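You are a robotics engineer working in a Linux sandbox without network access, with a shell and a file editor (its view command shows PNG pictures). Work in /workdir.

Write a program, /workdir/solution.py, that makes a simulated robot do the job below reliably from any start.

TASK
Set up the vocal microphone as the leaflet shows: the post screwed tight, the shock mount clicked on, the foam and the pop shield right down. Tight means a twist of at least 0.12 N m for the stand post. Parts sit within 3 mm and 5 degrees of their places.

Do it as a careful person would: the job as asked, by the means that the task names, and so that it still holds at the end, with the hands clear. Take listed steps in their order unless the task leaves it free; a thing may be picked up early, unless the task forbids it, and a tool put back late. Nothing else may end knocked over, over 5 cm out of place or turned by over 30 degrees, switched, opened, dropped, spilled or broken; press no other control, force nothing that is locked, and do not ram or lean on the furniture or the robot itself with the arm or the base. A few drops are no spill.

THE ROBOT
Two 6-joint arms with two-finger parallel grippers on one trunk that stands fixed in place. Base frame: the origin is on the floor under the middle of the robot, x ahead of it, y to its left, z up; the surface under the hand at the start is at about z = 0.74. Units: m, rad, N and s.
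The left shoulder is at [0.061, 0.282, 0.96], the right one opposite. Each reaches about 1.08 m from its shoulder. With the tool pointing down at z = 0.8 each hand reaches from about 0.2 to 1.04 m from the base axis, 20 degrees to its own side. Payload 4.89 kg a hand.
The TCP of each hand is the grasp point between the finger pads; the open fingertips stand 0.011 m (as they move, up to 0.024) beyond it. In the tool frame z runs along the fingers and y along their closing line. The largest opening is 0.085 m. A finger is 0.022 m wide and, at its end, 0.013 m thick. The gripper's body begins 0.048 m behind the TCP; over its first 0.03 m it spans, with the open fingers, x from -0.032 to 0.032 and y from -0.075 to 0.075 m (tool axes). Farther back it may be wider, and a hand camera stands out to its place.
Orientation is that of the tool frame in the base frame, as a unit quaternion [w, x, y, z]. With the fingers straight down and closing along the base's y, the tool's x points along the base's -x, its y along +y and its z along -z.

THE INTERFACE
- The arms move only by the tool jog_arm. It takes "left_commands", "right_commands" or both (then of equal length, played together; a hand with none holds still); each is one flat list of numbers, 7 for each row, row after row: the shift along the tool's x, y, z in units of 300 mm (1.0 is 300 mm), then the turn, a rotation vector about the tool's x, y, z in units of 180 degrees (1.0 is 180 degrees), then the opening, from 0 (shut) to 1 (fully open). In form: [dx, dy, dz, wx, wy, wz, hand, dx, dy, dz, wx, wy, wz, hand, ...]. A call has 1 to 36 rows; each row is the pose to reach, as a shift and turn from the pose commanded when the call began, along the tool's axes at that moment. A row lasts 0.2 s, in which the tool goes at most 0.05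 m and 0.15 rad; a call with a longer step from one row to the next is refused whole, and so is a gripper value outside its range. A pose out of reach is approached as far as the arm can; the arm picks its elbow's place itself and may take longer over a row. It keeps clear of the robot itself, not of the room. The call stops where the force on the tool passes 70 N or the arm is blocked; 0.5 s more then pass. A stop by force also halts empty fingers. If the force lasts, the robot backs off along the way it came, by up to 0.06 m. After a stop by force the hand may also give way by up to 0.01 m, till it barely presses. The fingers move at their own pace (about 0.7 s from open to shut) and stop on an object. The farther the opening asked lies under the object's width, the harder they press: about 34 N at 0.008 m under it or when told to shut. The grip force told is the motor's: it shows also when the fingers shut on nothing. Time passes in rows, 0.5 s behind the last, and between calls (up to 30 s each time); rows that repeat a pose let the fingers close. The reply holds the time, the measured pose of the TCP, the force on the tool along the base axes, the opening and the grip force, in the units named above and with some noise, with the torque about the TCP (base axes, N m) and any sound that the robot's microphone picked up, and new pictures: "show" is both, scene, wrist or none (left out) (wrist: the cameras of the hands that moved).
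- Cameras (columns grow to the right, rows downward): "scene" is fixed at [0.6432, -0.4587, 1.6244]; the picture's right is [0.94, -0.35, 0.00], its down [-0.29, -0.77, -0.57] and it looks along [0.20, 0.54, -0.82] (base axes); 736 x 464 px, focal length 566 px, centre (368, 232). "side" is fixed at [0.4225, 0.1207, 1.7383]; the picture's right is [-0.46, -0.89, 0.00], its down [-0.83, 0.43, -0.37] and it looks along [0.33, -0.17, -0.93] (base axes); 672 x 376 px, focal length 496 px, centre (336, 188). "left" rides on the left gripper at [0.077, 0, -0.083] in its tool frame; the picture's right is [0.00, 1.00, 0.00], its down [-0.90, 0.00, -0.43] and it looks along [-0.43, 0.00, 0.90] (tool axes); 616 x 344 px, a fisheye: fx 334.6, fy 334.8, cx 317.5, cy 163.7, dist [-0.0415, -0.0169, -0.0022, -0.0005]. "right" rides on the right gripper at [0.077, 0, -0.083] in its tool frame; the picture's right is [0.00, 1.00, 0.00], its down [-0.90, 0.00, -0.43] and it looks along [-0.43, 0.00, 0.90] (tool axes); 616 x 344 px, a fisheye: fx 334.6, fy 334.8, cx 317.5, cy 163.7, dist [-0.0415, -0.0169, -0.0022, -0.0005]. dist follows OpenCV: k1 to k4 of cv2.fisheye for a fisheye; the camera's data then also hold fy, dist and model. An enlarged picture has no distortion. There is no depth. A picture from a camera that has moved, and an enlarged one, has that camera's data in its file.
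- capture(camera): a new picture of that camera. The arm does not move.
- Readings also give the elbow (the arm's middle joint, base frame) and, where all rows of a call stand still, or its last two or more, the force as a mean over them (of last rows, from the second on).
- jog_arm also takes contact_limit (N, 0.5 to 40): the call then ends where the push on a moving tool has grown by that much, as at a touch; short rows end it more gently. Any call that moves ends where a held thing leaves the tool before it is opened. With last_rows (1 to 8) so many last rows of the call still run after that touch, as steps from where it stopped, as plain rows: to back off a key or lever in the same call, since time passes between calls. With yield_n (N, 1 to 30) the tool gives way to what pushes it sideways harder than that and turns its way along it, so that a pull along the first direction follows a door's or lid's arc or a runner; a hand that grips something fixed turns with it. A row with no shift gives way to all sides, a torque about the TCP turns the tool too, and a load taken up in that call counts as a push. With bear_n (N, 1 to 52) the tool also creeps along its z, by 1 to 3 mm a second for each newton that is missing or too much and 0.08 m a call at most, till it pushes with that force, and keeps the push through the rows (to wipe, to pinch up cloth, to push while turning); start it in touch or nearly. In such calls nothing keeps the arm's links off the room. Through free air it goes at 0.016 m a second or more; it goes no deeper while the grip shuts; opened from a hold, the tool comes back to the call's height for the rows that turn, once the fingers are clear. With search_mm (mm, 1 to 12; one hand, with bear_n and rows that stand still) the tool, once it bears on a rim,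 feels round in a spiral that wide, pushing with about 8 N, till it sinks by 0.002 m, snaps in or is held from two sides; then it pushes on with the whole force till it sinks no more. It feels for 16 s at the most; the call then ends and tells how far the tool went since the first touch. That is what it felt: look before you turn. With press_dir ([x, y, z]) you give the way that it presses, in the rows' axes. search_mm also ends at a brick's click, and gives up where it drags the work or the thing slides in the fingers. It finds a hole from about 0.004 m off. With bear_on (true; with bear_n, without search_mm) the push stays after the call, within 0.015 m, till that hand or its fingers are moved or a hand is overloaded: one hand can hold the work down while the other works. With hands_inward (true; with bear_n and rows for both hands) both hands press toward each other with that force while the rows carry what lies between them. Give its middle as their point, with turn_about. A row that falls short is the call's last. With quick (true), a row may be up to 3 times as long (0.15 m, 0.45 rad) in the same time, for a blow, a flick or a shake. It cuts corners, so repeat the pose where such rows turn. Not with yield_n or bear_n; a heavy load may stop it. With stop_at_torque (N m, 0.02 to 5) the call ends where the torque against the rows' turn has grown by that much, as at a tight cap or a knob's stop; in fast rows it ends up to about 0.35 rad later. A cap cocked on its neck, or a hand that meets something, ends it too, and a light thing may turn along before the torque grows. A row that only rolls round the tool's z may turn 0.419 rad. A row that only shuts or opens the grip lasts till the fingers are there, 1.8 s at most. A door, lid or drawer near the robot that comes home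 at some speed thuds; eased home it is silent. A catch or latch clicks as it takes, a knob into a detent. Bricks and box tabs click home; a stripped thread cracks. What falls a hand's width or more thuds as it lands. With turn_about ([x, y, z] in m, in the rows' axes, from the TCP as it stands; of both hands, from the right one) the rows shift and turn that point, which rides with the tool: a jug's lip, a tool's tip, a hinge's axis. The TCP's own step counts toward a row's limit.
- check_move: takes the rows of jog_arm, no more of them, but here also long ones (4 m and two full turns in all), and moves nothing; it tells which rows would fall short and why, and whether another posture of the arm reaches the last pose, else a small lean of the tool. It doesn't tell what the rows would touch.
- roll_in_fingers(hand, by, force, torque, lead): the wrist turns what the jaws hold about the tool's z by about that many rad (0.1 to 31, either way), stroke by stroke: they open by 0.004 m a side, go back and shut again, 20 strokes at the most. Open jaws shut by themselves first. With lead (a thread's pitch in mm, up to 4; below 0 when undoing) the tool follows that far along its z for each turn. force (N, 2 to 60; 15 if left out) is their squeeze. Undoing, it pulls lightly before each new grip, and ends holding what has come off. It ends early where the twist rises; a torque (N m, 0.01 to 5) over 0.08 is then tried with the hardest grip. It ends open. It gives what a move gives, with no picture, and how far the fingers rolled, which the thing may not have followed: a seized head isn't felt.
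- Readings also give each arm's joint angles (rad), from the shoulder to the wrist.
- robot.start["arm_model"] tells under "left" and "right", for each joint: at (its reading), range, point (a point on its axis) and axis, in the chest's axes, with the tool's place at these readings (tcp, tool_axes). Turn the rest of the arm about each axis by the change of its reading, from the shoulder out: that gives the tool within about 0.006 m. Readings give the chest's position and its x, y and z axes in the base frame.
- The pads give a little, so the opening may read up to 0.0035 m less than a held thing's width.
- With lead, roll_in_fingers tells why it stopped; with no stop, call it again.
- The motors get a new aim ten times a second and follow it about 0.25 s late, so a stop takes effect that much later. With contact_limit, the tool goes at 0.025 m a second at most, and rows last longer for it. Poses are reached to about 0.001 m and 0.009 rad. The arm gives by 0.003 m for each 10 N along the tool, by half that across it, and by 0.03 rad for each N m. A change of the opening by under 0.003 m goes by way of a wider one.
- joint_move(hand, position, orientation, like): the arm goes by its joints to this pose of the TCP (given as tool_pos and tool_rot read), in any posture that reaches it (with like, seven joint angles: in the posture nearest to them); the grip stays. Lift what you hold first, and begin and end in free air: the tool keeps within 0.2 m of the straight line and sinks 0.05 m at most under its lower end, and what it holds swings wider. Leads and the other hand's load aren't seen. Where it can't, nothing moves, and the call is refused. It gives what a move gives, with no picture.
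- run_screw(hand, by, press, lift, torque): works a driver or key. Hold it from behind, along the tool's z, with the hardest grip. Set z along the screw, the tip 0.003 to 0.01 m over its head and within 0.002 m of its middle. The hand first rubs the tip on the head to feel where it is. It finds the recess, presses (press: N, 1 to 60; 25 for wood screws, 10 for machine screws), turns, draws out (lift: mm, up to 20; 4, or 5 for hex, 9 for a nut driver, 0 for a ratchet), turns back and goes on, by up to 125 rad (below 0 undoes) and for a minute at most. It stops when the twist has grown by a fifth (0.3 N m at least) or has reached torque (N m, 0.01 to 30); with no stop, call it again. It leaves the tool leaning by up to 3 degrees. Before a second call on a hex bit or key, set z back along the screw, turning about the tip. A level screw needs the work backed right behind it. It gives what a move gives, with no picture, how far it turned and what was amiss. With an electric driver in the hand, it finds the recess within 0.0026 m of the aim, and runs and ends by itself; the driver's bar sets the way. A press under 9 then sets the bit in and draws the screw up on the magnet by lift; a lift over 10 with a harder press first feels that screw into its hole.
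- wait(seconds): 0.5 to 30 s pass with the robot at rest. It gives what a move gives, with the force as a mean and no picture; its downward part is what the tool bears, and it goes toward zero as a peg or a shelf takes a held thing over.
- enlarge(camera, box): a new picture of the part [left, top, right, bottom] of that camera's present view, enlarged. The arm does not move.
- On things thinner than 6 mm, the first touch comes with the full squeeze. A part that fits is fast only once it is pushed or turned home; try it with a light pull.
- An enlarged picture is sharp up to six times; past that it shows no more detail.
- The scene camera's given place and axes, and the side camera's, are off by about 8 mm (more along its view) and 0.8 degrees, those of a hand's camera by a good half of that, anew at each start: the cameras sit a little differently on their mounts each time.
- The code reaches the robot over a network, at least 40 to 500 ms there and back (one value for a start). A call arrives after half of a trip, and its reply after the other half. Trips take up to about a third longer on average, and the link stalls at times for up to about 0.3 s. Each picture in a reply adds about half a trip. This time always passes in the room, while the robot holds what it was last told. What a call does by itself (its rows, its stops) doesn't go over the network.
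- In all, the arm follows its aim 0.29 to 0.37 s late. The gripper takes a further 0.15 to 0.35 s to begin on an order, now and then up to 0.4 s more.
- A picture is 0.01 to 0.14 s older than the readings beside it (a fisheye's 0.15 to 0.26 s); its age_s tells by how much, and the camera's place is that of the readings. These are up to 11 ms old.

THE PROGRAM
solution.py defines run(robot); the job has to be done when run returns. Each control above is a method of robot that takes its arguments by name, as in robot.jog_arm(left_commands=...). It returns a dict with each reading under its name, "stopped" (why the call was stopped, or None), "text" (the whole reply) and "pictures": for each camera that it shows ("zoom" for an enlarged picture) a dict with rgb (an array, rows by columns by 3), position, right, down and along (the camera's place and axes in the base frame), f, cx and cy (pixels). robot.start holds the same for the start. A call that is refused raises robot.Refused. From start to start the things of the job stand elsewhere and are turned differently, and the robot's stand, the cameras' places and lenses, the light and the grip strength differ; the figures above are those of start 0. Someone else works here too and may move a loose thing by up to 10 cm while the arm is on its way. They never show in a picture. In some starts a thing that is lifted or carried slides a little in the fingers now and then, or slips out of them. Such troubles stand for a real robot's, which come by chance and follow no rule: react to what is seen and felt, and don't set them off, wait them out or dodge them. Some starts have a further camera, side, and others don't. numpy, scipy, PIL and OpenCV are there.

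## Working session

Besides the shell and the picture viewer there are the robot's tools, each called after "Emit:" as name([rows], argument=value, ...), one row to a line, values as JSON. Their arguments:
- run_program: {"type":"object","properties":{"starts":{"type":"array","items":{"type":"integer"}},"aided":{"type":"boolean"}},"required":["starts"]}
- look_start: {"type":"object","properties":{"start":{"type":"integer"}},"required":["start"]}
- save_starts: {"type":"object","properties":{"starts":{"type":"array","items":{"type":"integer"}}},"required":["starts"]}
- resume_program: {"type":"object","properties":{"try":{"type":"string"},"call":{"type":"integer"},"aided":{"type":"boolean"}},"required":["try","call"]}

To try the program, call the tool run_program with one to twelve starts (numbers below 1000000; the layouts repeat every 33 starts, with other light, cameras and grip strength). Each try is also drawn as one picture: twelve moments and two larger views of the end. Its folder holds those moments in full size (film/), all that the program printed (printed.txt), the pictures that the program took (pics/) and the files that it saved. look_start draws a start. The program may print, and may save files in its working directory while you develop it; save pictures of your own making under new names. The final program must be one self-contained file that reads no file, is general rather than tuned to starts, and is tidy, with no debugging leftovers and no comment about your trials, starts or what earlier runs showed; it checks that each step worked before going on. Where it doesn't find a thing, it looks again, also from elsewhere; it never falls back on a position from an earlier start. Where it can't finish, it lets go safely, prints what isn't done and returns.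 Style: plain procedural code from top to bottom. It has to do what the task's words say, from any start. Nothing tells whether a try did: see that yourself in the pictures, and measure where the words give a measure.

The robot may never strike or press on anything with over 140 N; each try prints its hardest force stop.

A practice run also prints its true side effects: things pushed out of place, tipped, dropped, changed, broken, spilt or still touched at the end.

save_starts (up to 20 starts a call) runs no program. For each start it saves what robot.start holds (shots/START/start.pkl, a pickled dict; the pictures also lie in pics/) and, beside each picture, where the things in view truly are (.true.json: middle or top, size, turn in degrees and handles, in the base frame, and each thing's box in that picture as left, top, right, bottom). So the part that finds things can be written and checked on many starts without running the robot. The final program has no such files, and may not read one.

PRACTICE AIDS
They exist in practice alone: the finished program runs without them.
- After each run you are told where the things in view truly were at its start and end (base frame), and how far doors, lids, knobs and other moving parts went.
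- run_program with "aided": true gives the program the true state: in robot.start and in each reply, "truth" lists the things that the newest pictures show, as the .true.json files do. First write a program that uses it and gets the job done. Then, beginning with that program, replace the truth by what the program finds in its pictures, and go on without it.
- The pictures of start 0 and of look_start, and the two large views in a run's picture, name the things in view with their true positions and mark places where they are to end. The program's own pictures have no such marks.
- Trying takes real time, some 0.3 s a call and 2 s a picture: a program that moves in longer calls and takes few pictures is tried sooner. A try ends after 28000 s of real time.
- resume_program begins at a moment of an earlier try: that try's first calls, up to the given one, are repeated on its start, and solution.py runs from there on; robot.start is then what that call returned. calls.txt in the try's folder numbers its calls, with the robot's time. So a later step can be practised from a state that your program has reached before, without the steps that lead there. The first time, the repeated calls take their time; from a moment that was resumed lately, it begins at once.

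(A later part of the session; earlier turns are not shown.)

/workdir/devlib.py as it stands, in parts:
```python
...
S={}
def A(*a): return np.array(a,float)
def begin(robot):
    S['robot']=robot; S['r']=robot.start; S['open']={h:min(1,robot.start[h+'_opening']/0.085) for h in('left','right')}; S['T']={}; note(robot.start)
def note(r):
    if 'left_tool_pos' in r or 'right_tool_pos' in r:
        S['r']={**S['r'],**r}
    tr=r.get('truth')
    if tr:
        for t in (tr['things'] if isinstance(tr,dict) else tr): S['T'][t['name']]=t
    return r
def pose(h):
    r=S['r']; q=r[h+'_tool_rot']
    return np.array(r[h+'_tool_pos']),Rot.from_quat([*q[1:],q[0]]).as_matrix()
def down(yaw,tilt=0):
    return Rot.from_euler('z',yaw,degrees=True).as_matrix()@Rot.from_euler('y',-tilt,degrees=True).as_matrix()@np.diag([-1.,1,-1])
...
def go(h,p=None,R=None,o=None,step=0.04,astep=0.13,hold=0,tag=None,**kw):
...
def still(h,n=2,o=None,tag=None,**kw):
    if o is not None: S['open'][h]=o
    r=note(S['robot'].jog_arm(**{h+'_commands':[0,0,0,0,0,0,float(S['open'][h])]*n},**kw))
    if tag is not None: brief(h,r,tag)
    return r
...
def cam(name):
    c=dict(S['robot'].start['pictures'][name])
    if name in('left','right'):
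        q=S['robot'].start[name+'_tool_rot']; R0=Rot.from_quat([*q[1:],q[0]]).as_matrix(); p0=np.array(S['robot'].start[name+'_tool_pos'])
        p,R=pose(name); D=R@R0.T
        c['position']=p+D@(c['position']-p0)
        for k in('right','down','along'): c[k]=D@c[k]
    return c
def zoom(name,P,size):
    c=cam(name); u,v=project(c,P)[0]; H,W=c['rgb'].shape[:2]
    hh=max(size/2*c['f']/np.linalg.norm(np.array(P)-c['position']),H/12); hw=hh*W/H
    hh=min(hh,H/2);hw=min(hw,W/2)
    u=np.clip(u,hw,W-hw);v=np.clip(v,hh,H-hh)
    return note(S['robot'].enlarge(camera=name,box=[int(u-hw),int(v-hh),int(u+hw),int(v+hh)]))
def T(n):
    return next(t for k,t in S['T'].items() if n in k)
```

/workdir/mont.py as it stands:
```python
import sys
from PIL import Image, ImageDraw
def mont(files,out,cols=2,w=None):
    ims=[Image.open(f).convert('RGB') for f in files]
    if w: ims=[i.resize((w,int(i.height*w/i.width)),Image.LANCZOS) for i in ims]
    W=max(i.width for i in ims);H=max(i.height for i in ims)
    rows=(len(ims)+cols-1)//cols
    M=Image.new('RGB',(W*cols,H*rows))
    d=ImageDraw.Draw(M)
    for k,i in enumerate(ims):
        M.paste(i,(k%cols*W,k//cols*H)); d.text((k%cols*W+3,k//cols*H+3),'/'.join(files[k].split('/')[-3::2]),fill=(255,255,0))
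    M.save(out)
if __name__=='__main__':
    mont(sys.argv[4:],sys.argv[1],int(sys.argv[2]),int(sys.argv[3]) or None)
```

View /workdir/v/a.png

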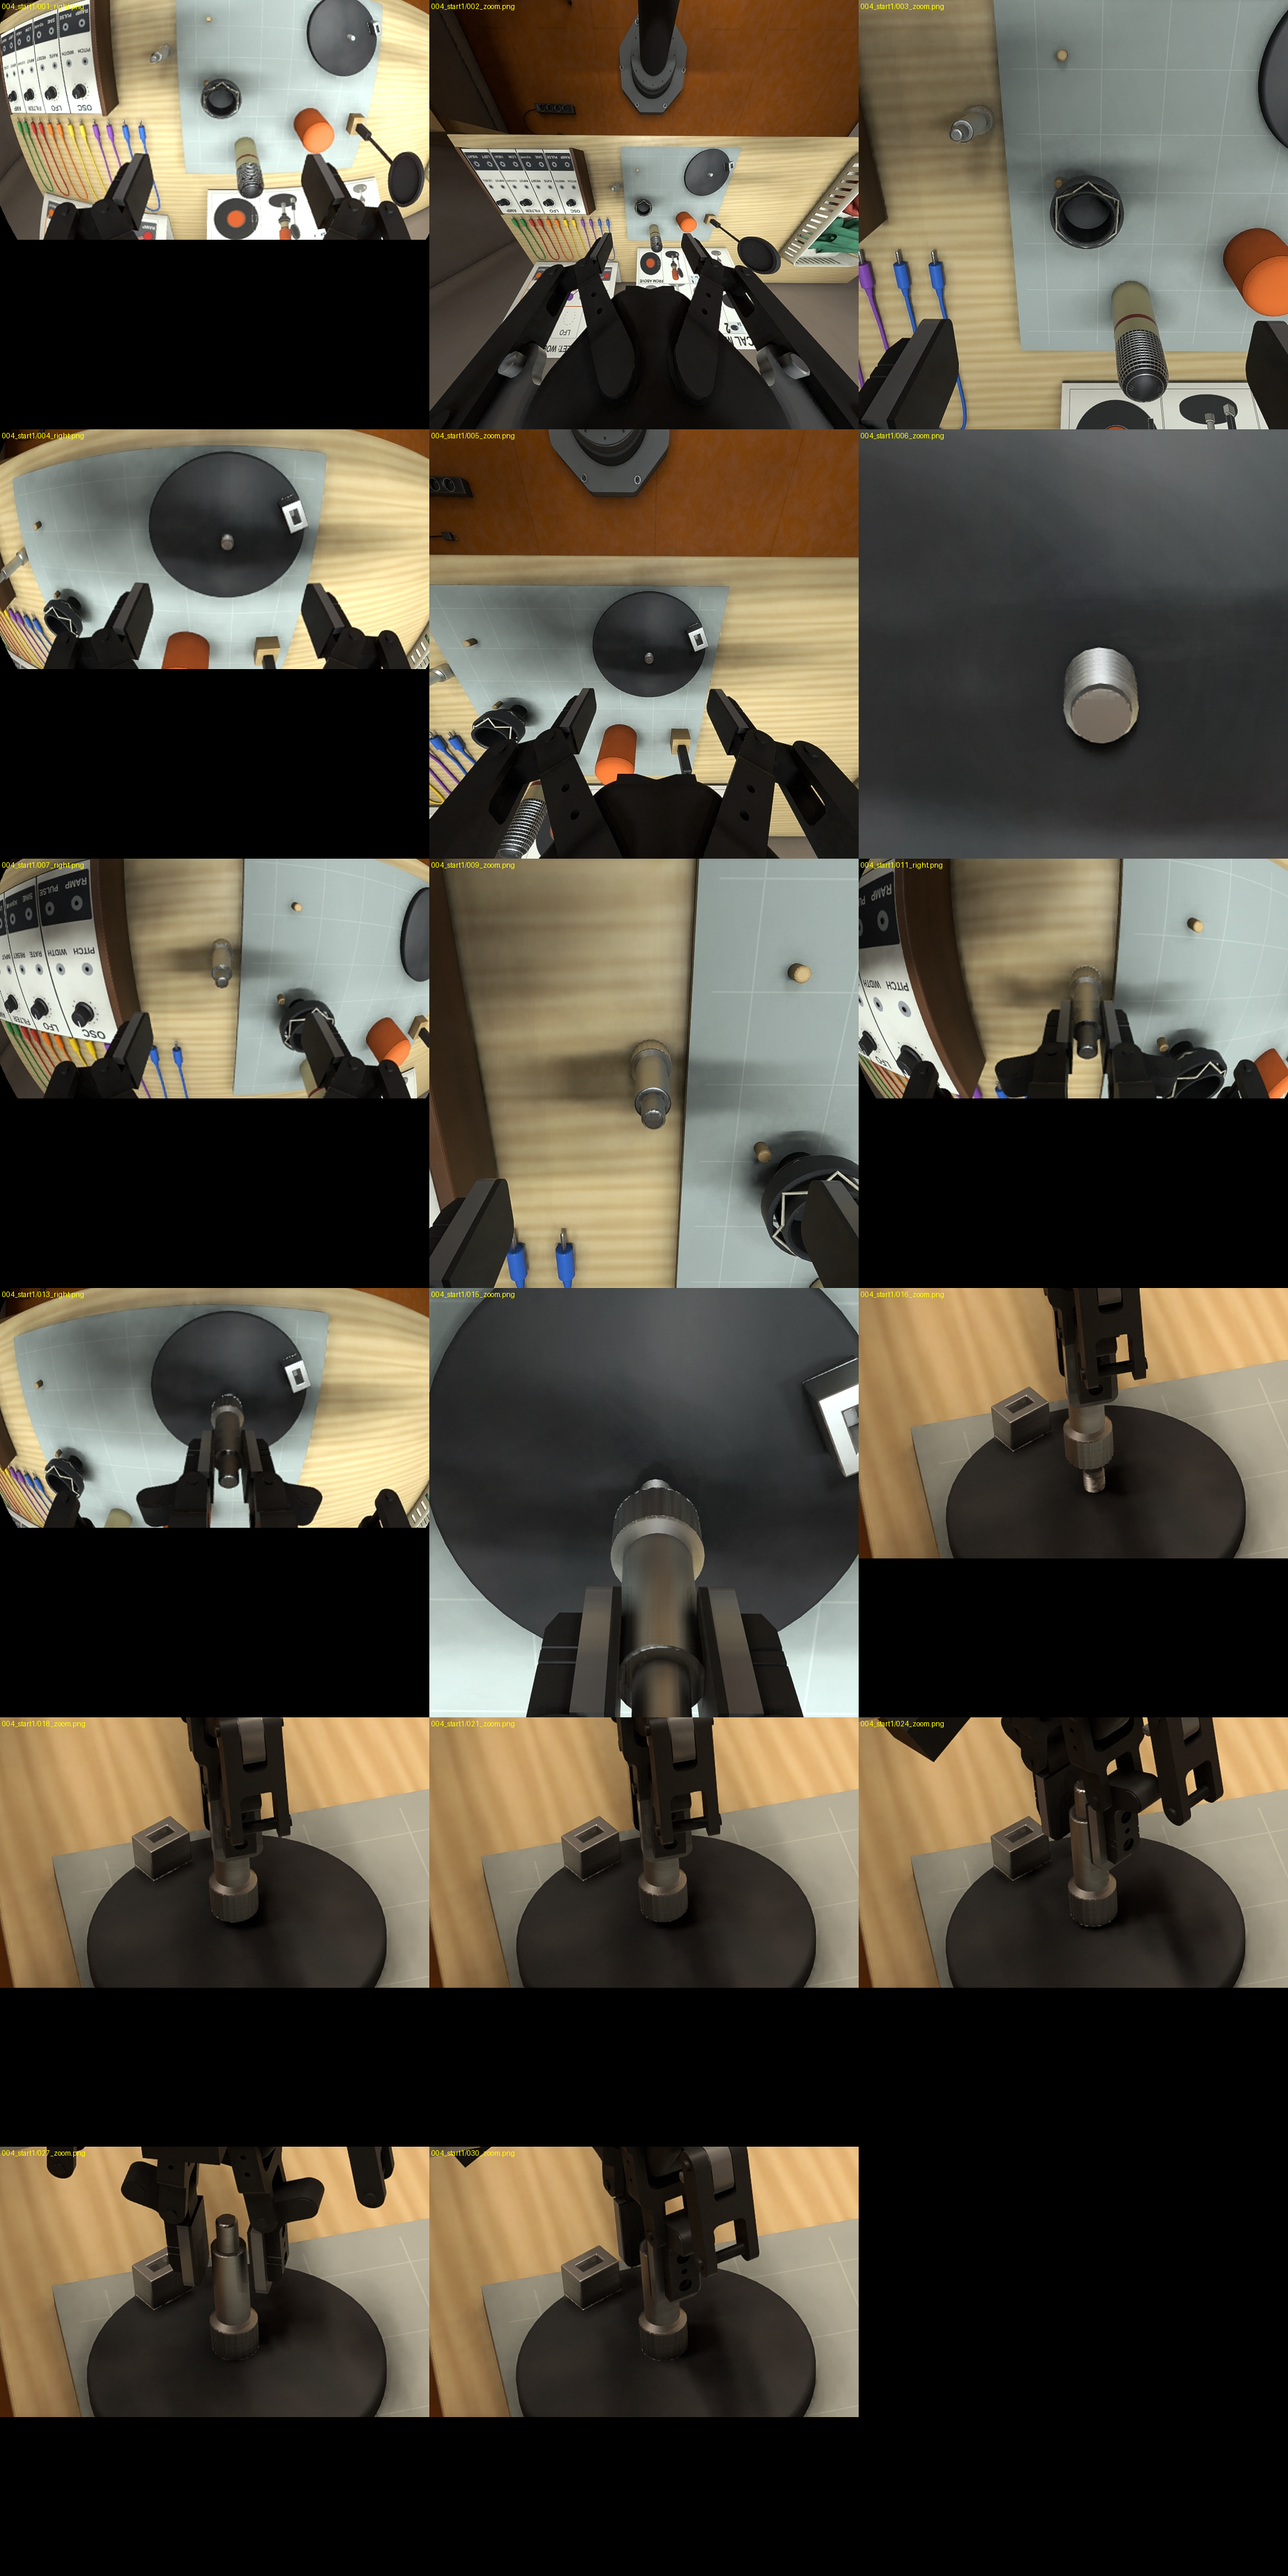

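```bash
cd /workdir; sed -i 's/extra=\[l for l in t.split(.\\n.) if not l.startswith((.left_.,.right_.,.chest.,.time_s.))\]/extra=[l[:150] for l in t.split("\\n") if not l.startswith(("left","right","chest","time_s","stopped"))]/; s/.stop.,r\[.stopped.\],extra/"stop",str(r["stopped"])[:90],extra/' devlib.py; tail -3 runs/004_start1/calls.txt; cat > solution.py <<'E'
import sys; sys.path.insert(0,'/workdir')
from devlib import *
def tt(n):
    t=T(n); print('   ',t['name'],t['centre'],t['yaw'],t['tilt'],t['foot_top_z'])
def press(h,b,z,f):
    go(h,[*b,z],tag='down',contact_limit=3,step=0.004)
    still(h,3,tag='still')
    zoom('scene',[*b,z],0.2)
    for ff in f:
        still(h,5,tag='bear%d'%ff,bear_n=ff)
    zoom('scene',[*b,z],0.2)
def run(robot):
    begin(robot); h='right'
    print(robot.start.keys())
    b=A(0.640,0.147); mo=A(0.745,-0.056); mi=A(0.848,-0.013); fo=A(0.801,0.1)
    p,R=pose(h)
    go(h,p+[0,0,0.08],o=0.5); go(h,[*mo,0.93],down(0),o=1,tag='a')
    go(h,[*mo,0.792],tag='at'); still(h,o=0,tag='grip')
    go(h,[*mo,0.93]); go(h,[*b,0.93]);go(h,[*b,0.905],hold=2,tag='over')
    press(h,b,0.86,[5,10,15,20,30]); tt('mount')
    still(h,o=1); go(h,[*b,1.0]); zoom('scene',[*b,0.86],0.2); tt('mount')
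    go(h,[*mi,1.0],o=0.8); go(h,[*mi,0.855],tag='at'); still(h,o=0,tag='grip')
    go(h,[*mi,1.03]); go(h,[*b,1.03]);go(h,[*b,1.0],hold=2,tag='over')
    press(h,b,0.93,[5,10,15,20]); tt('vocal')
    still(h,o=0.8); go(h,[*b,1.05]); zoom('scene',[*b,0.9],0.2); tt('vocal')
    go(h,[*fo,1.05],down(90),o=1); go(h,[*fo,0.805],tag='at'); still(h,o=0,tag='grip')
    go(h,[*fo,1.08]); go(h,[*b,1.08]);go(h,[*b,1.055],hold=2,tag='over')
    press(h,b,0.96,[3,6,10,15,20]); tt('foam')
    still(h,o=1); go(h,[*b,1.08]); zoom('scene',[*b,0.9],0.3); tt('foam'); tt('pop'); tt('stand base')
E
```

```text
22 113.6 s enlarge
23 155.6 s roll_in_fingers
24 155.7 s enlarge
```

Emit:
resume_program(try="004_start1", call=24, aided=true)

```text
start 1: the program crashed; ended at 165 s after 9 calls; force stops 0; side effects: vm cradle is still touched; picture: runs/005_start1/film.png
truly, at the start (base frame, m): round stand base middle [0.64, 0.147, 0.769], turned -65.0 degrees; vocal microphone middle [0.848, -0.013, 0.814], turned -92.0 degrees; foam windscreen middle [0.801, 0.1, 0.786], turned 135.0 degrees; pop shield middle [0.8, 0.201, 0.864], turned -90.0 degrees; stand post middle [0.679, -0.145, 0.778], turned -165.0 degrees; shock mount middle [0.745, -0.056, 0.778], turned -152.0 degrees; synthesiser tuning knob middle [0.725, -0.287, 0.803], turned to -0.0 degrees (shut -135.0, open 135.0); microphone work board middle [0.74, 0.055, 0.757], turned -90.0 degrees; synthesiser speed knob middle [0.725, -0.359, 0.803], turned to -0.0 degrees (shut -135.0, open 135.0); desk synthesiser middle [0.673, -0.395, 0.769], turned -90.0 degrees; synthesiser brightness knob middle [0.725, -0.431, 0.803], turned to -0.0 degrees (shut -135.0, open 135.0)
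truly, at the end (base frame, m): round stand base middle [0.64, 0.147, 0.769], turned -65.0 degrees; vocal microphone middle [0.848, -0.013, 0.814], turned -92.0 degrees; foam windscreen middle [0.801, 0.1, 0.786], turned 135.0 degrees; pop shield middle [0.8, 0.203, 0.864], turned -90.0 degrees; stand post middle [0.64, 0.147, 0.811], turned -159.0 degrees; shock mount middle [0.641, 0.147, 0.873], turned -152.0 degrees; microphone work board middle [0.74, 0.055, 0.757], turned -90.0 degrees; microphone leaflet middle [1.06, 0.127, 0.873], turned -90.0 degrees; blue patch plug middle [0.826, -0.203, 0.746], turned -90.0 degrees; blue patch plug middle [0.826, -0.237, 0.746], turned -90.0 degrees
truly, parts that move: synthesiser tuning knob turns from -135 (shut) to 135 (open) degrees: -0 at the start, -0 to -0 on the way, -0 at the end; synthesiser speed knob turns from -135 (shut) to 135 (open) degrees: -0 at the start, -0 to -0 on the way, -0 at the end; synthesiser brightness knob turns from -135 (shut) to 135 (open) degrees: -0 at the start, -0 to -0 on the way, -0 at the end
dict_keys(['stopped', 'text', 'time_s', 'left_tool_pos', 'left_tool_rot', 'left_wrist_force', 'left_ft_torque', 'left_opening', 'left_grip_force', 'left_joint angles', 'left_elbow', 'right_tool_pos', 'right_tool_rot', 'right_wrist_force', 'right_ft_torque', 'right_opening', 'right_grip_force', 'right_joint angles', 'right_elbow', 'chest position', 'chest axes', '5.84 times; it has an f, cx and cy of its own', 'truth', 'pictures', 'arm_model'])
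a t 153.1 p [ 0.7447 -0.0556  0.9314] z [ 0.  0. -1.] F [0.2, 0.5, 0.6] T [-0.04, -0.02, 0.02] o 0.0851 0.2 stop None []
at t 154.6 p [ 0.744  -0.057   0.7918] z [ 0.    -0.002 -1.   ] F [-0.1, -0.4, 0.2] T [0.0, -0.02, -0.04] o 0.0851 0.1 stop None []
grip t 156.9 p [ 0.744  -0.0571  0.7918] z [ 0.    -0.002 -1.   ] F [0.1, 0.4, -0.5] T [0.02, 0.0, -0.03] o 0.0574 26.8 stop None []
over t 161.7 p [0.6403 0.1474 0.9054] z [ 0.  0. -1.] F [1.2, 0.8, -0.7] T [0.02, -0.05, 0.01] o 0.0574 26.8 stop None []
down t 163.7 p [0.6402 0.1474 0.8868] z [ 0.    -0.002 -1.   ] F [-0.7, -0.1, -0.4] T [0.02, -0.01, -0.03] o 0.0574 27.0 stop stopped in row 7 (right hand): the force on the tool changed by as much as was asked; the  []
still t 165.0 p [0.6403 0.1475 0.8869] z [ 0.    -0.002 -1.   ] F [-0.3, -1.4, -0.1] T [-0.06, 0.04, 0.0] o 0.0574 26.8 stop None []
Traceback (most recent call last):
  File "solution.py", line 20, in run
    press(h,b,0.86,[5,10,15,20,30]); tt('mount')
    ~~~~~^^^^^^^^^^^^^^^^^^^^^^^^^^
  File "solution.py", line 8, in press
    zoom('scene',[*b,z],0.2)
    ~~~~^^^^^^^^^^^^^^^^^^^^
  File "/workdir/devlib.py", line 60, in zoom
    c=cam(name); u,v=project(c,P)[0]; H,W=c['rgb'].shape[:2]
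  File "/workdir/devlib.py", line 52, in cam
    c=dict(S['robot'].start['pictures'][name])
           ~~~~~~~~~~~~~~~~~~~~~~~~~~~~^^^^^^
KeyError: 'scene'
```

```bash
cd /workdir; python3 - <<'E'
s=open('devlib.py').read()
s=s.replace("""    c=dict(S['robot'].start['pictures'][name])
    if name in('left','right'):
        q=S['robot'].start[name+'_tool_rot']; R0=Rot.from_quat([*q[1:],q[0]]).as_matrix(); p0=np.array(S['robot'].start[name+'_tool_pos'])
""","""    if name not in S:
        S[name]=S['robot'].start if name in S['robot'].start['pictures'] else {**S['r'],**S['robot'].capture(camera=name)}
    st=S[name]; c=dict(st['pictures'][name])
    if name in('left','right'):
        q=st[name+'_tool_rot']; R0=Rot.from_quat([*q[1:],q[0]]).as_matrix(); p0=np.array(st[name+'_tool_pos'])
""")
open('devlib.py','w').write(s)
E
```

```text
(no output)
```

Emit:
resume_program(try="004_start1", call=24, aided=true)

```text
start 1: the program ran to its end; ended at 236 s after 55 calls; force stops 0; side effects: none; picture: runs/006_start1/film.png
truly, at the start (base frame, m): round stand base middle [0.64, 0.147, 0.769], turned -65.0 degrees; vocal microphone middle [0.848, -0.013, 0.814], turned -92.0 degrees; foam windscreen middle [0.801, 0.1, 0.786], turned 135.0 degrees; pop shield middle [0.8, 0.201, 0.864], turned -90.0 degrees; stand post middle [0.679, -0.145, 0.778], turned -165.0 degrees; shock mount middle [0.745, -0.056, 0.778], turned -152.0 degrees; synthesiser tuning knob middle [0.725, -0.287, 0.803], turned to -0.0 degrees (shut -135.0, open 135.0); microphone work board middle [0.74, 0.055, 0.757], turned -90.0 degrees; synthesiser speed knob middle [0.725, -0.359, 0.803], turned to -0.0 degrees (shut -135.0, open 135.0); desk synthesiser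 middle [0.673, -0.395, 0.769], turned -90.0 degrees; synthesiser brightness knob middle [0.725, -0.431, 0.803], turned to -0.0 degrees (shut -135.0, open 135.0)
truly, at the end (base frame, m): round stand base middle [0.64, 0.147, 0.769], turned -65.0 degrees; vocal microphone middle [0.641, 0.147, 0.92], turned -92.0 degrees; foam windscreen middle [0.641, 0.147, 0.962], turned 133.0 degrees; pop shield middle [0.8, 0.203, 0.864], turned -90.0 degrees; stand post middle [0.64, 0.147, 0.811], turned -159.0 degrees; shock mount middle [0.64, 0.147, 0.859], turned -154.0 degrees; microphone work board middle [0.74, 0.055, 0.757], turned -90.0 degrees
truly, parts that move: synthesiser tuning knob turns from -135 (shut) to 135 (open) degrees: -0 at the start, -0 to -0 on the way, -0 at the end; synthesiser speed knob turns from -135 (shut) to 135 (open) degrees: -0 at the start, -0 to -0 on the way, -0 at the end; synthesiser brightness knob turns from -135 (shut) to 135 (open) degrees: -0 at the start, -0 to -0 on the way, -0 at the end
asked; the []
still t 193.9 p [0.6396 0.1468 0.9613] z [ 0.004  0.002 -1.   ] F [-0.7, 0.1, -1.7] T [0.0, 0.01, -0.01] o 0.0378 26.8 stop None []
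bear5 t 195.8 p [0.6397 0.1469 0.961 ] z [ 0.004  0.002 -1.   ] F [-0.9, 0.0, 2.9] T [-0.03, 0.05, -0.01] o 0.0378 26.3 stop None []
bear10 t 197.5 p [0.6395 0.1471 0.961 ] z [ 0.01    0.002  -0.9999] F [-1.0, -1.7, 7.5] T [-0.09, 0.0, -0.03] o 0.0378 26.4 stop None []
bear15 t 199.2 p [0.6398 0.1473 0.9609] z [ 0.01    0.002  -0.9999] F [-0.1, -1.4, 11.5] T [-0.1, 0.01, 0.02] o 0.0378 26.4 stop None []
bear20 t 200.9 p [0.6402 0.1478 0.9609] z [ 0.012   0.004  -0.9999] F [0.1, -0.9, 17.3] T [-0.13, 0.04, -0.02] o 0.0378 26.6 stop None []
    vocal microphone [0.641, 0.148, 0.92] -92.0 0 [0.857, 0.982]
    vocal microphone [0.641, 0.147, 0.92] -92.0 0 [0.857, 0.982]
at t 209.8 p [0.8006 0.0996 0.8043] z [ 0.0028  0.0125 -0.9999] F [-0.2, 0.0, -0.2] T [0.0, 0.02, 0.01] o 0.0848 0.1 stop None []
grip t 212.1 p [0.8009 0.0995 0.8044] z [ 0.0072  0.0125 -0.9999] F [-0.6, -0.8, 0.6] T [0.0, -0.03, 0.0] o 0.0555 26.5 stop None []
over t 216.8 p [0.6391 0.1471 1.0558] z [ 0.0144  0.016  -0.9998] F [-0.1, -0.1, 0.4] T [0.01, -0.01, 0.0] o 0.0555 26.8 stop None []
down t 221.7 p [0.6397 0.1467 0.9797] z [ 0.0144  0.016  -0.9998] F [0.2, -0.1, 0.0] T [0.01, 0.02, 0.04] o 0.0555 26.3 stop stopped in row 21 (right hand): the force on the tool changed by as much as was asked; the []
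still t 223.1 p [0.6398 0.1467 0.9797] z [ 0.0144  0.016  -0.9998] F [-0.3, 0.8, 0.2] T [0.0, 0.02, -0.02] o 0.0555 26.6 stop None []
bear3 t 225.0 p [0.6397 0.1468 0.9796] z [ 0.0144  0.016  -0.9998] F [-0.8, -0.3, 2.9] T [0.03, 0.03, -0.04] o 0.0555 26.8 stop None []
bear6 t 226.7 p [0.6396 0.1468 0.9795] z [ 0.0144  0.016  -0.9998] F [-0.3, 0.7, 5.5] T [0.01, -0.02, 0.0] o 0.0555 27.1 stop None []
bear10 t 228.4 p [0.6397 0.1469 0.9794] z [ 0.0171  0.0151 -0.9997] F [0.3, -1.2, 9.4] T [0.0, 0.02, 0.0] o 0.0555 26.7 stop None []
bear15 t 230.1 p [0.6399 0.1471 0.9793] z [ 0.018   0.0177 -0.9997] F [-0.3, 0.1, 14.5] T [-0.02, 0.04, 0.05] o 0.0555 26.2 stop None []
bear20 t 231.8 p [0.64   0.1471 0.9779] z [ 0.0189  0.0204 -0.9996] F [-1.3, 0.1, 17.9] T [0.01, 0.01, 0.01] o 0.0554 26.3 stop None []
    foam windscreen [0.641, 0.148, 0.961] 133.0 0 [0.927, 0.996]
    foam windscreen [0.641, 0.147, 0.962] 133.0 0 [0.927, 0.996]
    pop shield [0.8, 0.203, 0.864] -90.0 2 [0.752, 0.976]
    round stand base [0.64, 0.147, 0.769] -65.0 0 [0.752, 0.786]
```

```bash
cd /workdir; cut -c1-300 runs/006_start1/printed.txt | head -20|tail -19;  python3 mont.py v/a.png 3 600 $(ls runs/006_start1/pics/*zoom.png | tail -n 9)
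```

```text
a t 153.7 p [ 0.7451 -0.055   0.9313] z [-0.004 -0.    -1.   ] F [0.3, 0.2, 0.4] T [-0.01, -0.01, 0.02] o 0.0851 0.2 stop None []
at t 155.3 p [ 0.7439 -0.0568  0.7914] z [-0.002 -0.002 -1.   ] F [0.4, -1.0, 0.6] T [0.0, -0.01, 0.0] o 0.0851 0.0 stop None []
grip t 157.4 p [ 0.7439 -0.0569  0.7913] z [-0.002 -0.002 -1.   ] F [0.0, 0.0, -0.5] T [-0.01, 0.02, -0.02] o 0.0576 26.6 stop None []
over t 162.2 p [0.6399 0.1467 0.9053] z [-0.002 -0.002 -1.   ] F [-0.4, -0.5, 0.1] T [0.01, 0.02, -0.01] o 0.0576 26.8 stop None []
down t 164.2 p [0.6401 0.1474 0.8866] z [-0.002 -0.004 -1.   ] F [-0.7, -0.8, 1.2] T [-0.04, 0.03, -0.01] o 0.0576 26.8 stop stopped in row 7 (right hand): the force on the tool changed by as much as was asked; the  []
still t 165.5 p [0.6401 0.1475 0.8867] z [-0.002 -0.004 -1.   ] F [-1.3, -0.4, 0.4] T [-0.05, 0.04, -0.03] o 0.0576 26.7 stop None []
bear5 t 167.7 p [0.6399 0.1471 0.8858] z [-0.004 -0.004 -1.   ] F [-1.5, -1.7, 4.6] T [-0.1, 0.07, 0.0] o 0.0576 26.8 stop None []
bear10 t 169.4 p [0.6398 0.1473 0.8746] z [-0.004 -0.006 -1.   ] F [-1.1, -2.0, 1.0] T [-0.08, 0.07, 0.02] o 0.0576 27.2 stop None []
bear15 t 171.1 p [0.6393 0.147  0.8723] z [-0.002 -0.008 -1.   ] F [-6.8, -6.1, 15.0] T [-0.2, 0.1, -0.01] o 0.0576 27.2 stop None ['heard: snap']
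bear20 t 172.8 p [0.6394 0.1472 0.8722] z [ 0.002 -0.004 -1.   ] F [-5.5, -6.6, 19.0] T [-0.19, 0.08, 0.06] o 0.0576 26.8 stop None []
bear30 t 174.6 p [0.6409 0.1473 0.8607] z [ 0.006  0.    -1.   ] F [-2.4, -4.6, 17.1] T [-0.03, 0.05, 0.05] o 0.0573 26.1 stop None []
    shock mount [0.64, 0.147, 0.859] -154.0 0 [0.833, 0.885]
    shock mount [0.64, 0.147, 0.859] -154.0 0 [0.833, 0.885]
at t 182.1 p [ 0.8474 -0.0131  0.8563] z [ 0.  0. -1.] F [-0.2, -0.3, 0.2] T [-0.02, 0.01, -0.01] o 0.068 0.0 stop None []
grip t 184.4 p [ 0.8473 -0.0133  0.8557] z [ 0.002  0.002 -1.   ] F [0.0, 0.1, 0.3] T [-0.01, -0.01, 0.0] o 0.0378 26.4 stop None []
over t 189.5 p [0.6404 0.147  1.0002] z [ 0.004  0.002 -1.   ] F [0.2, 0.5, -1.9] T [0.02, 0.01, -0.02] o 0.0378 26.9 stop None []
down t 192.6 p [0.6396 0.1468 0.9611] z [ 0.004  0.002 -1.   ] F [-0.5, 0.3, -1.9] T [-0.03, 0.01, 0.02] o 0.0378 26.4 stop stopped in row 12 (right hand): the force on the tool changed by as much as was asked; the []
still t 193.9 p [0.6396 0.1468 0.9613] z [ 0.004  0.002 -1.   ] F [-0.7, 0.1, -1.7] T [0.0, 0.01, -0.01] o 0.0378 26.8 stop None []
bear5 t 195.8 p [0.6397 0.1469 0.961 ] z [ 0.004  0.002 -1.   ] F [-0.9, 0.0, 2.9] T [-0.03, 0.05, -0.01] o 0.0378 26.3 stop None []
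```

View /workdir/v/a.png

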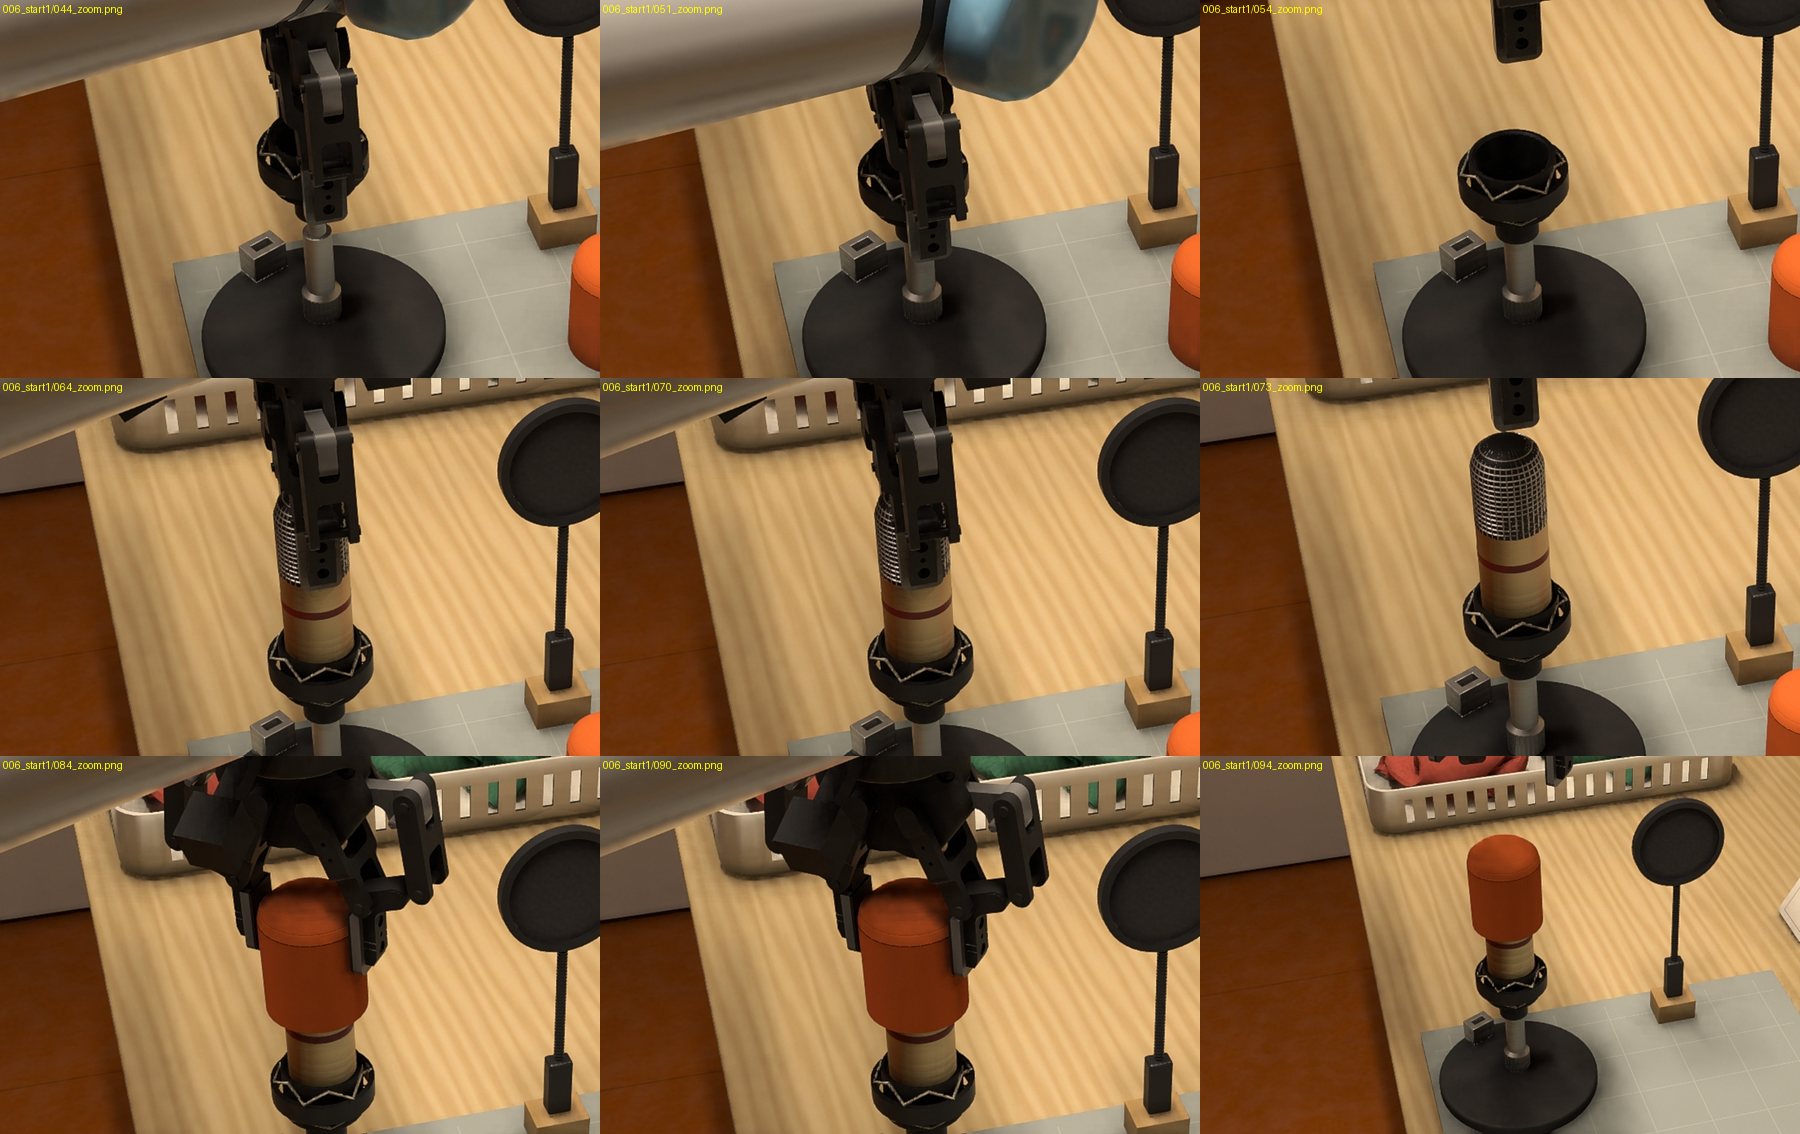

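View /workdir/runs/006_start1/film.png

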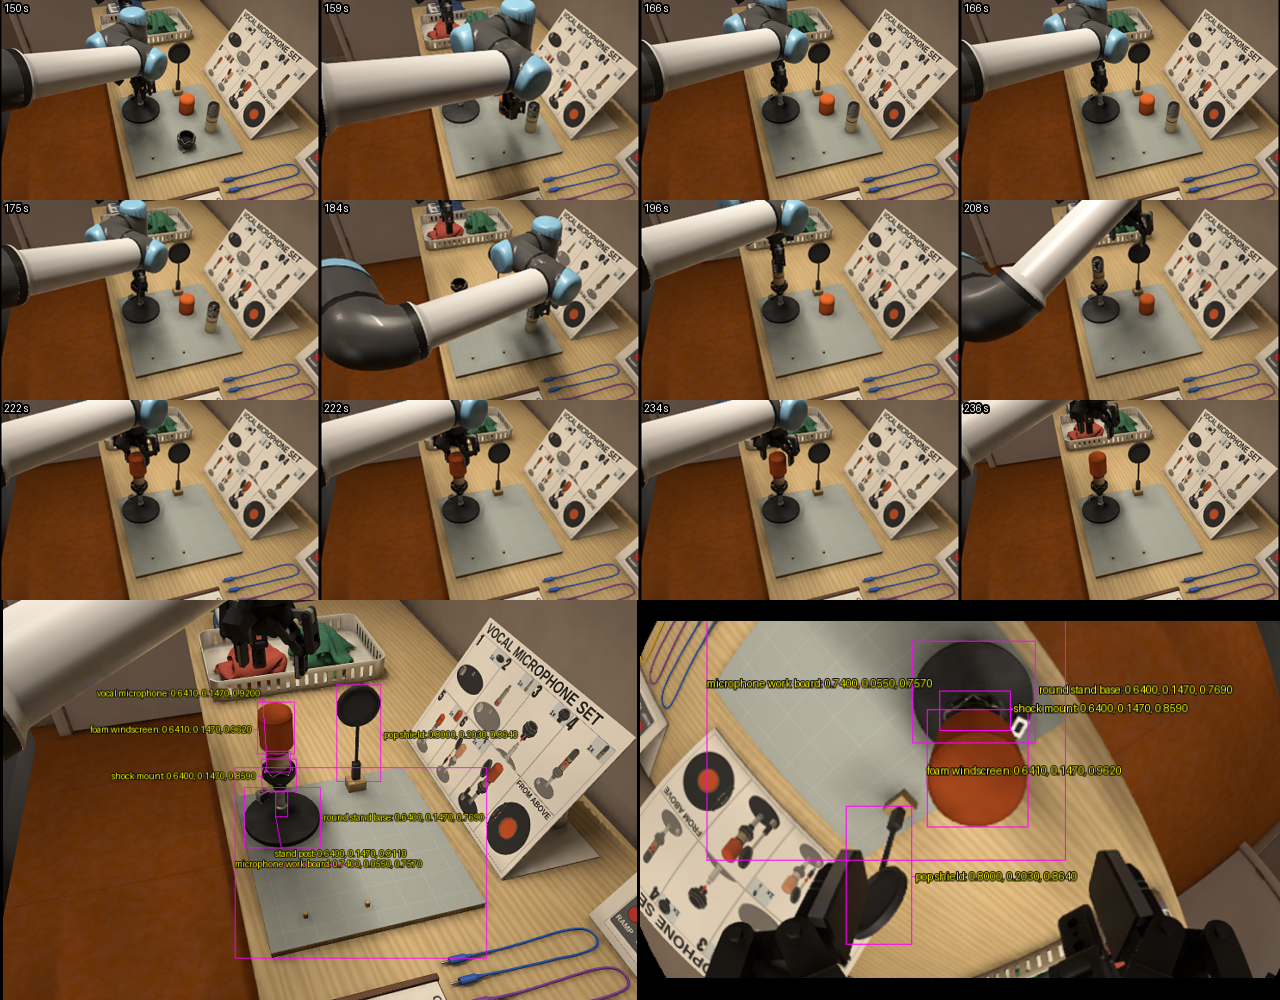

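```bash
cd /workdir; cat >> devlib.py <<'E'
CAM_AT=A(0.077,0,-0.083)
def look_pose(C,P,flip=False):
    """tool pose with the camera at C looking at P, tool y level"""
    al=A(*P)-A(*C); al/=np.linalg.norm(al)
    yaw=np.degrees(np.arctan2(al[1],al[0])); t=np.degrees(np.arccos(-al[2]))
    R=down(yaw+180,-t-25.5) if flip else down(yaw,t-25.5)
    return A(*C)-R@CAM_AT,R
def ik(h,p,R):
    s=1 if h=='right' else -1
    W=p-0.242*R[:,2]; d=W[:2]-A(0.06,-0.42*s); D=np.linalg.norm(d)
    pan=np.arctan2(d[1],d[0])-s*np.arcsin(0.127/D)
    u=A(np.cos(pan),np.sin(pan),0); n=A(-u[1],u[0],0)
    a=np.cross(R[:,2],n); sa=np.linalg.norm(a); a/=sa
    W1=W-0.1*a-0.127*s*n-A(0.06,-0.42*s,0.96)
    return dict(reach=np.linalg.norm(W1),sing=sa,w1z=W1[2]+0.96,roll=np.arctan2(a@R[:,1],-a@R[:,0]))
def to(h,p,R,**kw):
    r=go(h,p,R,hold=1,**kw); q,Q=pose(h)
    e=np.linalg.norm(q-p)
    if e>0.004 or r['stopped']: print('SHORT',h,p,q,r['text'][-300:])
    return r
def shot(h,box): return note(S['robot'].enlarge(camera=h,box=box))
E
cat > solution.py <<'E'
import sys; sys.path.insert(0,'/workdir')
from devlib import *
def park(h):
    s=1 if h=='left' else -1
    to(h,A(0.45,0.45*s,1.12),down(0))
def run(robot):
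    begin(robot)
    park('left')
    for h in('right','left'):
        s=1 if h=='left' else -1
        cam(h)
        for p,yaw,tilt in [((0.62,0.12*s,1.12),0,0),((0.72,0.17*s,1.12),-75*s,0),((0.62,-0.02*s,1.12),-20*s,20),((0.68,-0.08*s,1.10),60*s,-15),((0.74,0.05*s,1.10),0,-12)]:
            p=A(*p)+[0,0.04,0]; R=down(yaw,tilt)
            r=to(h,p,R,tag='v'); print(ik(h,p,R),r[h+'_joint angles'])
            r=shot(h,[108,0,508,260]); print(r['pictures']['zoom']['f'],r['pictures']['zoom']['cx'],r['pictures']['zoom']['cy'])
        park(h)
    # level views from the left hand
    h='left'
    p,R=look_pose((0.46,0.05,0.95),(0.75,0.0,0.93)); to(h,p,R)
    p,R=look_pose((0.46,0.05,0.80),(0.75,0.0,0.79)); to(h,p,R,tag='low')
    shot(h,[108,0,508,260])
    for n,sz in(('stand base',0.16),('post',0.09),('mount',0.075),('vocal',0.14),('foam',0.09)): zoom(h,T(n)['centre'],sz*0.56)
    zoom(h,(0.64,0.147,0.775),0.02)
    p,R=look_pose((0.46,0.05,1.05),(0.75,0.0,1.04)); to(h,p,R)
    p,R=look_pose((0.40,0.25,1.08),(0.62,0.0,1.08)); to(h,p,R,tag='obs')
    yaw=np.degrees(np.arctan2(-0.25,0.22))
    to('right',A(0.62,-0.0,1.03),down(yaw))
    for o in(1,0.5,0.1):
        still('right',o=o,tag='g'); zoom(h,(0.62,0,1.09),0.11)
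    still('right',o=1); to('right',A(0.62,-0.0,1.03),down(yaw+90),tag='g'); zoom(h,(0.62,0,1.10),0.14); zoom(h,(0.62,0,1.10),0.25)
    still('right',o=0.1); zoom(h,(0.62,0,1.07),0.07)
    print(S['T'].get('microphone leaflet'))
E
```

```text
(no output)
```

Emit:
run_program(starts=[1], aided=true)

```text
start 1: the program ran to its end; ended at 67 s after 47 calls; force stops 0; side effects: none; picture: runs/007_start1/film.png
truly, at the start (base frame, m): round stand base middle [0.64, 0.147, 0.769], turned -65.0 degrees; vocal microphone middle [0.848, -0.013, 0.814], turned -92.0 degrees; foam windscreen middle [0.801, 0.1, 0.786], turned 135.0 degrees; pop shield middle [0.8, 0.201, 0.864], turned -90.0 degrees; stand post middle [0.679, -0.145, 0.778], turned -165.0 degrees; shock mount middle [0.745, -0.056, 0.778], turned -152.0 degrees; synthesiser tuning knob middle [0.725, -0.287, 0.803], turned to -0.0 degrees (shut -135.0, open 135.0); microphone work board middle [0.74, 0.055, 0.757], turned -90.0 degrees; synthesiser speed knob middle [0.725, -0.359, 0.803], turned to -0.0 degrees (shut -135.0, open 135.0); desk synthesiser middle [0.673, -0.395, 0.769], turned -90.0 degrees; synthesiser brightness knob middle [0.725, -0.431, 0.803], turned to -0.0 degrees (shut -135.0, open 135.0)
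truly, at the end (base frame, m): round stand base middle [0.64, 0.147, 0.769], turned -65.0 degrees; vocal microphone middle [0.848, -0.013, 0.814], turned -92.0 degrees; foam windscreen middle [0.801, 0.1, 0.786], turned 135.0 degrees; pop shield middle [0.8, 0.201, 0.864], turned -90.0 degrees; stand post middle [0.679, -0.145, 0.778], turned -165.0 degrees; shock mount middle [0.745, -0.056, 0.778], turned -152.0 degrees; microphone work board middle [0.74, 0.055, 0.757], turned -90.0 degrees; synthesiser tuning knob middle [0.725, -0.287, 0.803], turned to -0.0 degrees (shut -135.0, open 135.0); blue patch plug middle [0.826, -0.203, 0.746], turned -90.0 degrees; blue patch plug middle [0.826, -0.237, 0.746], turned -90.0 degrees; synthesiser speed knob middle [0.725, -0.359, 0.803], turned to -0.0 degrees (shut -135.0, open 135.0); purple patch plug middle [0.826, -0.273, 0.746], turned -90.0 degrees
truly, parts that move: synthesiser tuning knob turns from -135 (shut) to 135 (open) degrees: -0 at the start, -0 to -0 on the way, -0 at the end; synthesiser speed knob turns from -135 (shut) to 135 (open) degrees: -0 at the start, -0 to -0 on the way, -0 at the end; synthesiser brightness knob turns from -135 (shut) to 135 (open) degrees: -0 at the start, -0 to -0 on the way, -0 at the end; synthesiser loudness knob turns from -135 (shut) to 135 (open) degrees: -0 at the start, -0 to -0 on the way, -0 at the end
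 'sing': np.float64(1.0), 'w1z': np.float64(1.362), 'roll': np.float64(-0.2274946610534077)} [0.216, 0.262, 0.0, 1.328, 1.59, 1.571, 0.216]
386.0 329.1 367.6
v t 25.8 p [0.7209 0.2097 1.1194] z [ 0.0032 -0.0024 -1.    ] F [0.1, 0.1, 0.2] T [0.02, -0.01, -0.01] o 0.0854 0.0 stop None []
{'reach': np.float64(0.7064013752853668), 'sing': np.float64(0.9999999999999999), 'w1z': np.float64(1.362), 'roll': np.float64(1.185353600670393)} [0.112, 0.459, 0.0, 1.061, 1.524, 1.567, -1.196]
386.0 329.1 367.6
v t 28.6 p [0.6196 0.0196 1.1202] z [ 0.3158 -0.1153 -0.9418] F [0.3, 0.5, 0.3] T [0.01, -0.03, 0.02] o 0.0854 0.0 stop None []
{'reach': np.float64(0.6134230130984367), 'sing': np.float64(0.99944590437861), 'w1z': np.float64(1.313347075356), 'roll': np.float64(-0.09162835776392567)} [0.435, 0.269, 0.0, 1.443, 2.053, 1.599, 0.086]
386.0 329.1 367.6
v t 32.1 p [ 0.6802 -0.0397  1.0995] z [-0.1264 -0.226  -0.9659] F [-0.7, 1.1, 0.1] T [-0.01, -0.04, 0.02] o 0.0854 0.0 stop None []
{'reach': np.float64(0.7574977243723963), 'sing': np.float64(0.9665328436189017), 'w1z': np.float64(1.3372976038028133), 'roll': np.float64(-1.4334525337331039)} [0.38, 0.675, 0.0, 0.78, 1.419, 1.312, 1.421]
386.0 329.1 367.6
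v t 35.2 p [0.7401 0.091  1.1019] z [-0.2089  0.002  -0.9779] F [-0.1, -0.4, -0.6] T [0.01, 0.0, -0.01] o 0.0854 0.1 stop None []
{'reach': np.float64(0.7988444077296651), 'sing': np.float64(0.998513452964055), 'w1z': np.float64(1.3568055842030813), 'roll': np.float64(-0.2597215774539266)} [0.257, 0.846, 0.0, 0.421, 1.061, 1.52, 0.251]
386.0 329.1 367.6
low t 43.7 p [0.5667 0.0319 0.8306] z [ 0.8752 -0.1522 -0.4592] F [-0.2, -0.3, 0.8] T [0.0, 0.01, 0.01] o 0.0854 0.0 stop None []
obs t 49.7 p [0.4707 0.1677 1.1143] z [ 0.5998 -0.6753 -0.4292] F [0.3, 0.0, -1.1] T [-0.01, -0.02, 0.0] o 0.0854 0.0 stop None []
g t 54.3 p [ 0.6192 -0.0008  1.0311] z [ 0.0035  0.0028 -1.    ] F [-0.3, 0.3, -0.1] T [-0.01, -0.02, 0.01] o 0.0854 0.0 stop None []
g t 56.3 p [ 0.6191 -0.0008  1.0311] z [ 0.0016  0.0036 -1.    ] F [-0.2, 0.3, -0.9] T [0.0, -0.01, 0.01] o 0.0426 0.1 stop None []
g t 58.2 p [ 0.6191 -0.0008  1.0311] z [ 0.0016  0.0036 -1.    ] F [0.0, -0.1, -0.2] T [0.01, -0.01, 0.01] o 0.0089 0.1 stop None []
g t 64.2 p [0.6209 0.0018 1.0297] z [ 0.0002 -0.0063 -1.    ] F [0.2, 0.1, -0.5] T [0.02, 0.0, 0.0] o 0.0853 0.0 stop None []
{'name': 'microphone leaflet', 'centre': [1.06, 0.127, 0.873], 'size': [0.42, 0.193, 0.265], 'yaw': -90.0, 'tilt': 0, 'foot_top_z': [0.74, 1.005]}
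```

```bash
cd /workdir; ls runs/007_start1/pics/*zoom.png | wc -l; python3 mont.py v/a.png 5 360 $(ls runs/007_start1/pics/*zoom.png | head -10); python3 - <<'E'
import glob,sys
from PIL import Image
from mont import mont
fs=sorted(glob.glob('runs/007_start1/pics/*zoom.png'))[10:]
import os; os.makedirs('v/r/x',exist_ok=True)
o=[]
for f in fs:
    g='v/r/x/'+os.path.basename(f); Image.open(f).rotate(180).save(g); o.append(g)
mont(o[1:],'v/b.png',4,460)
E
```

```text
23
```

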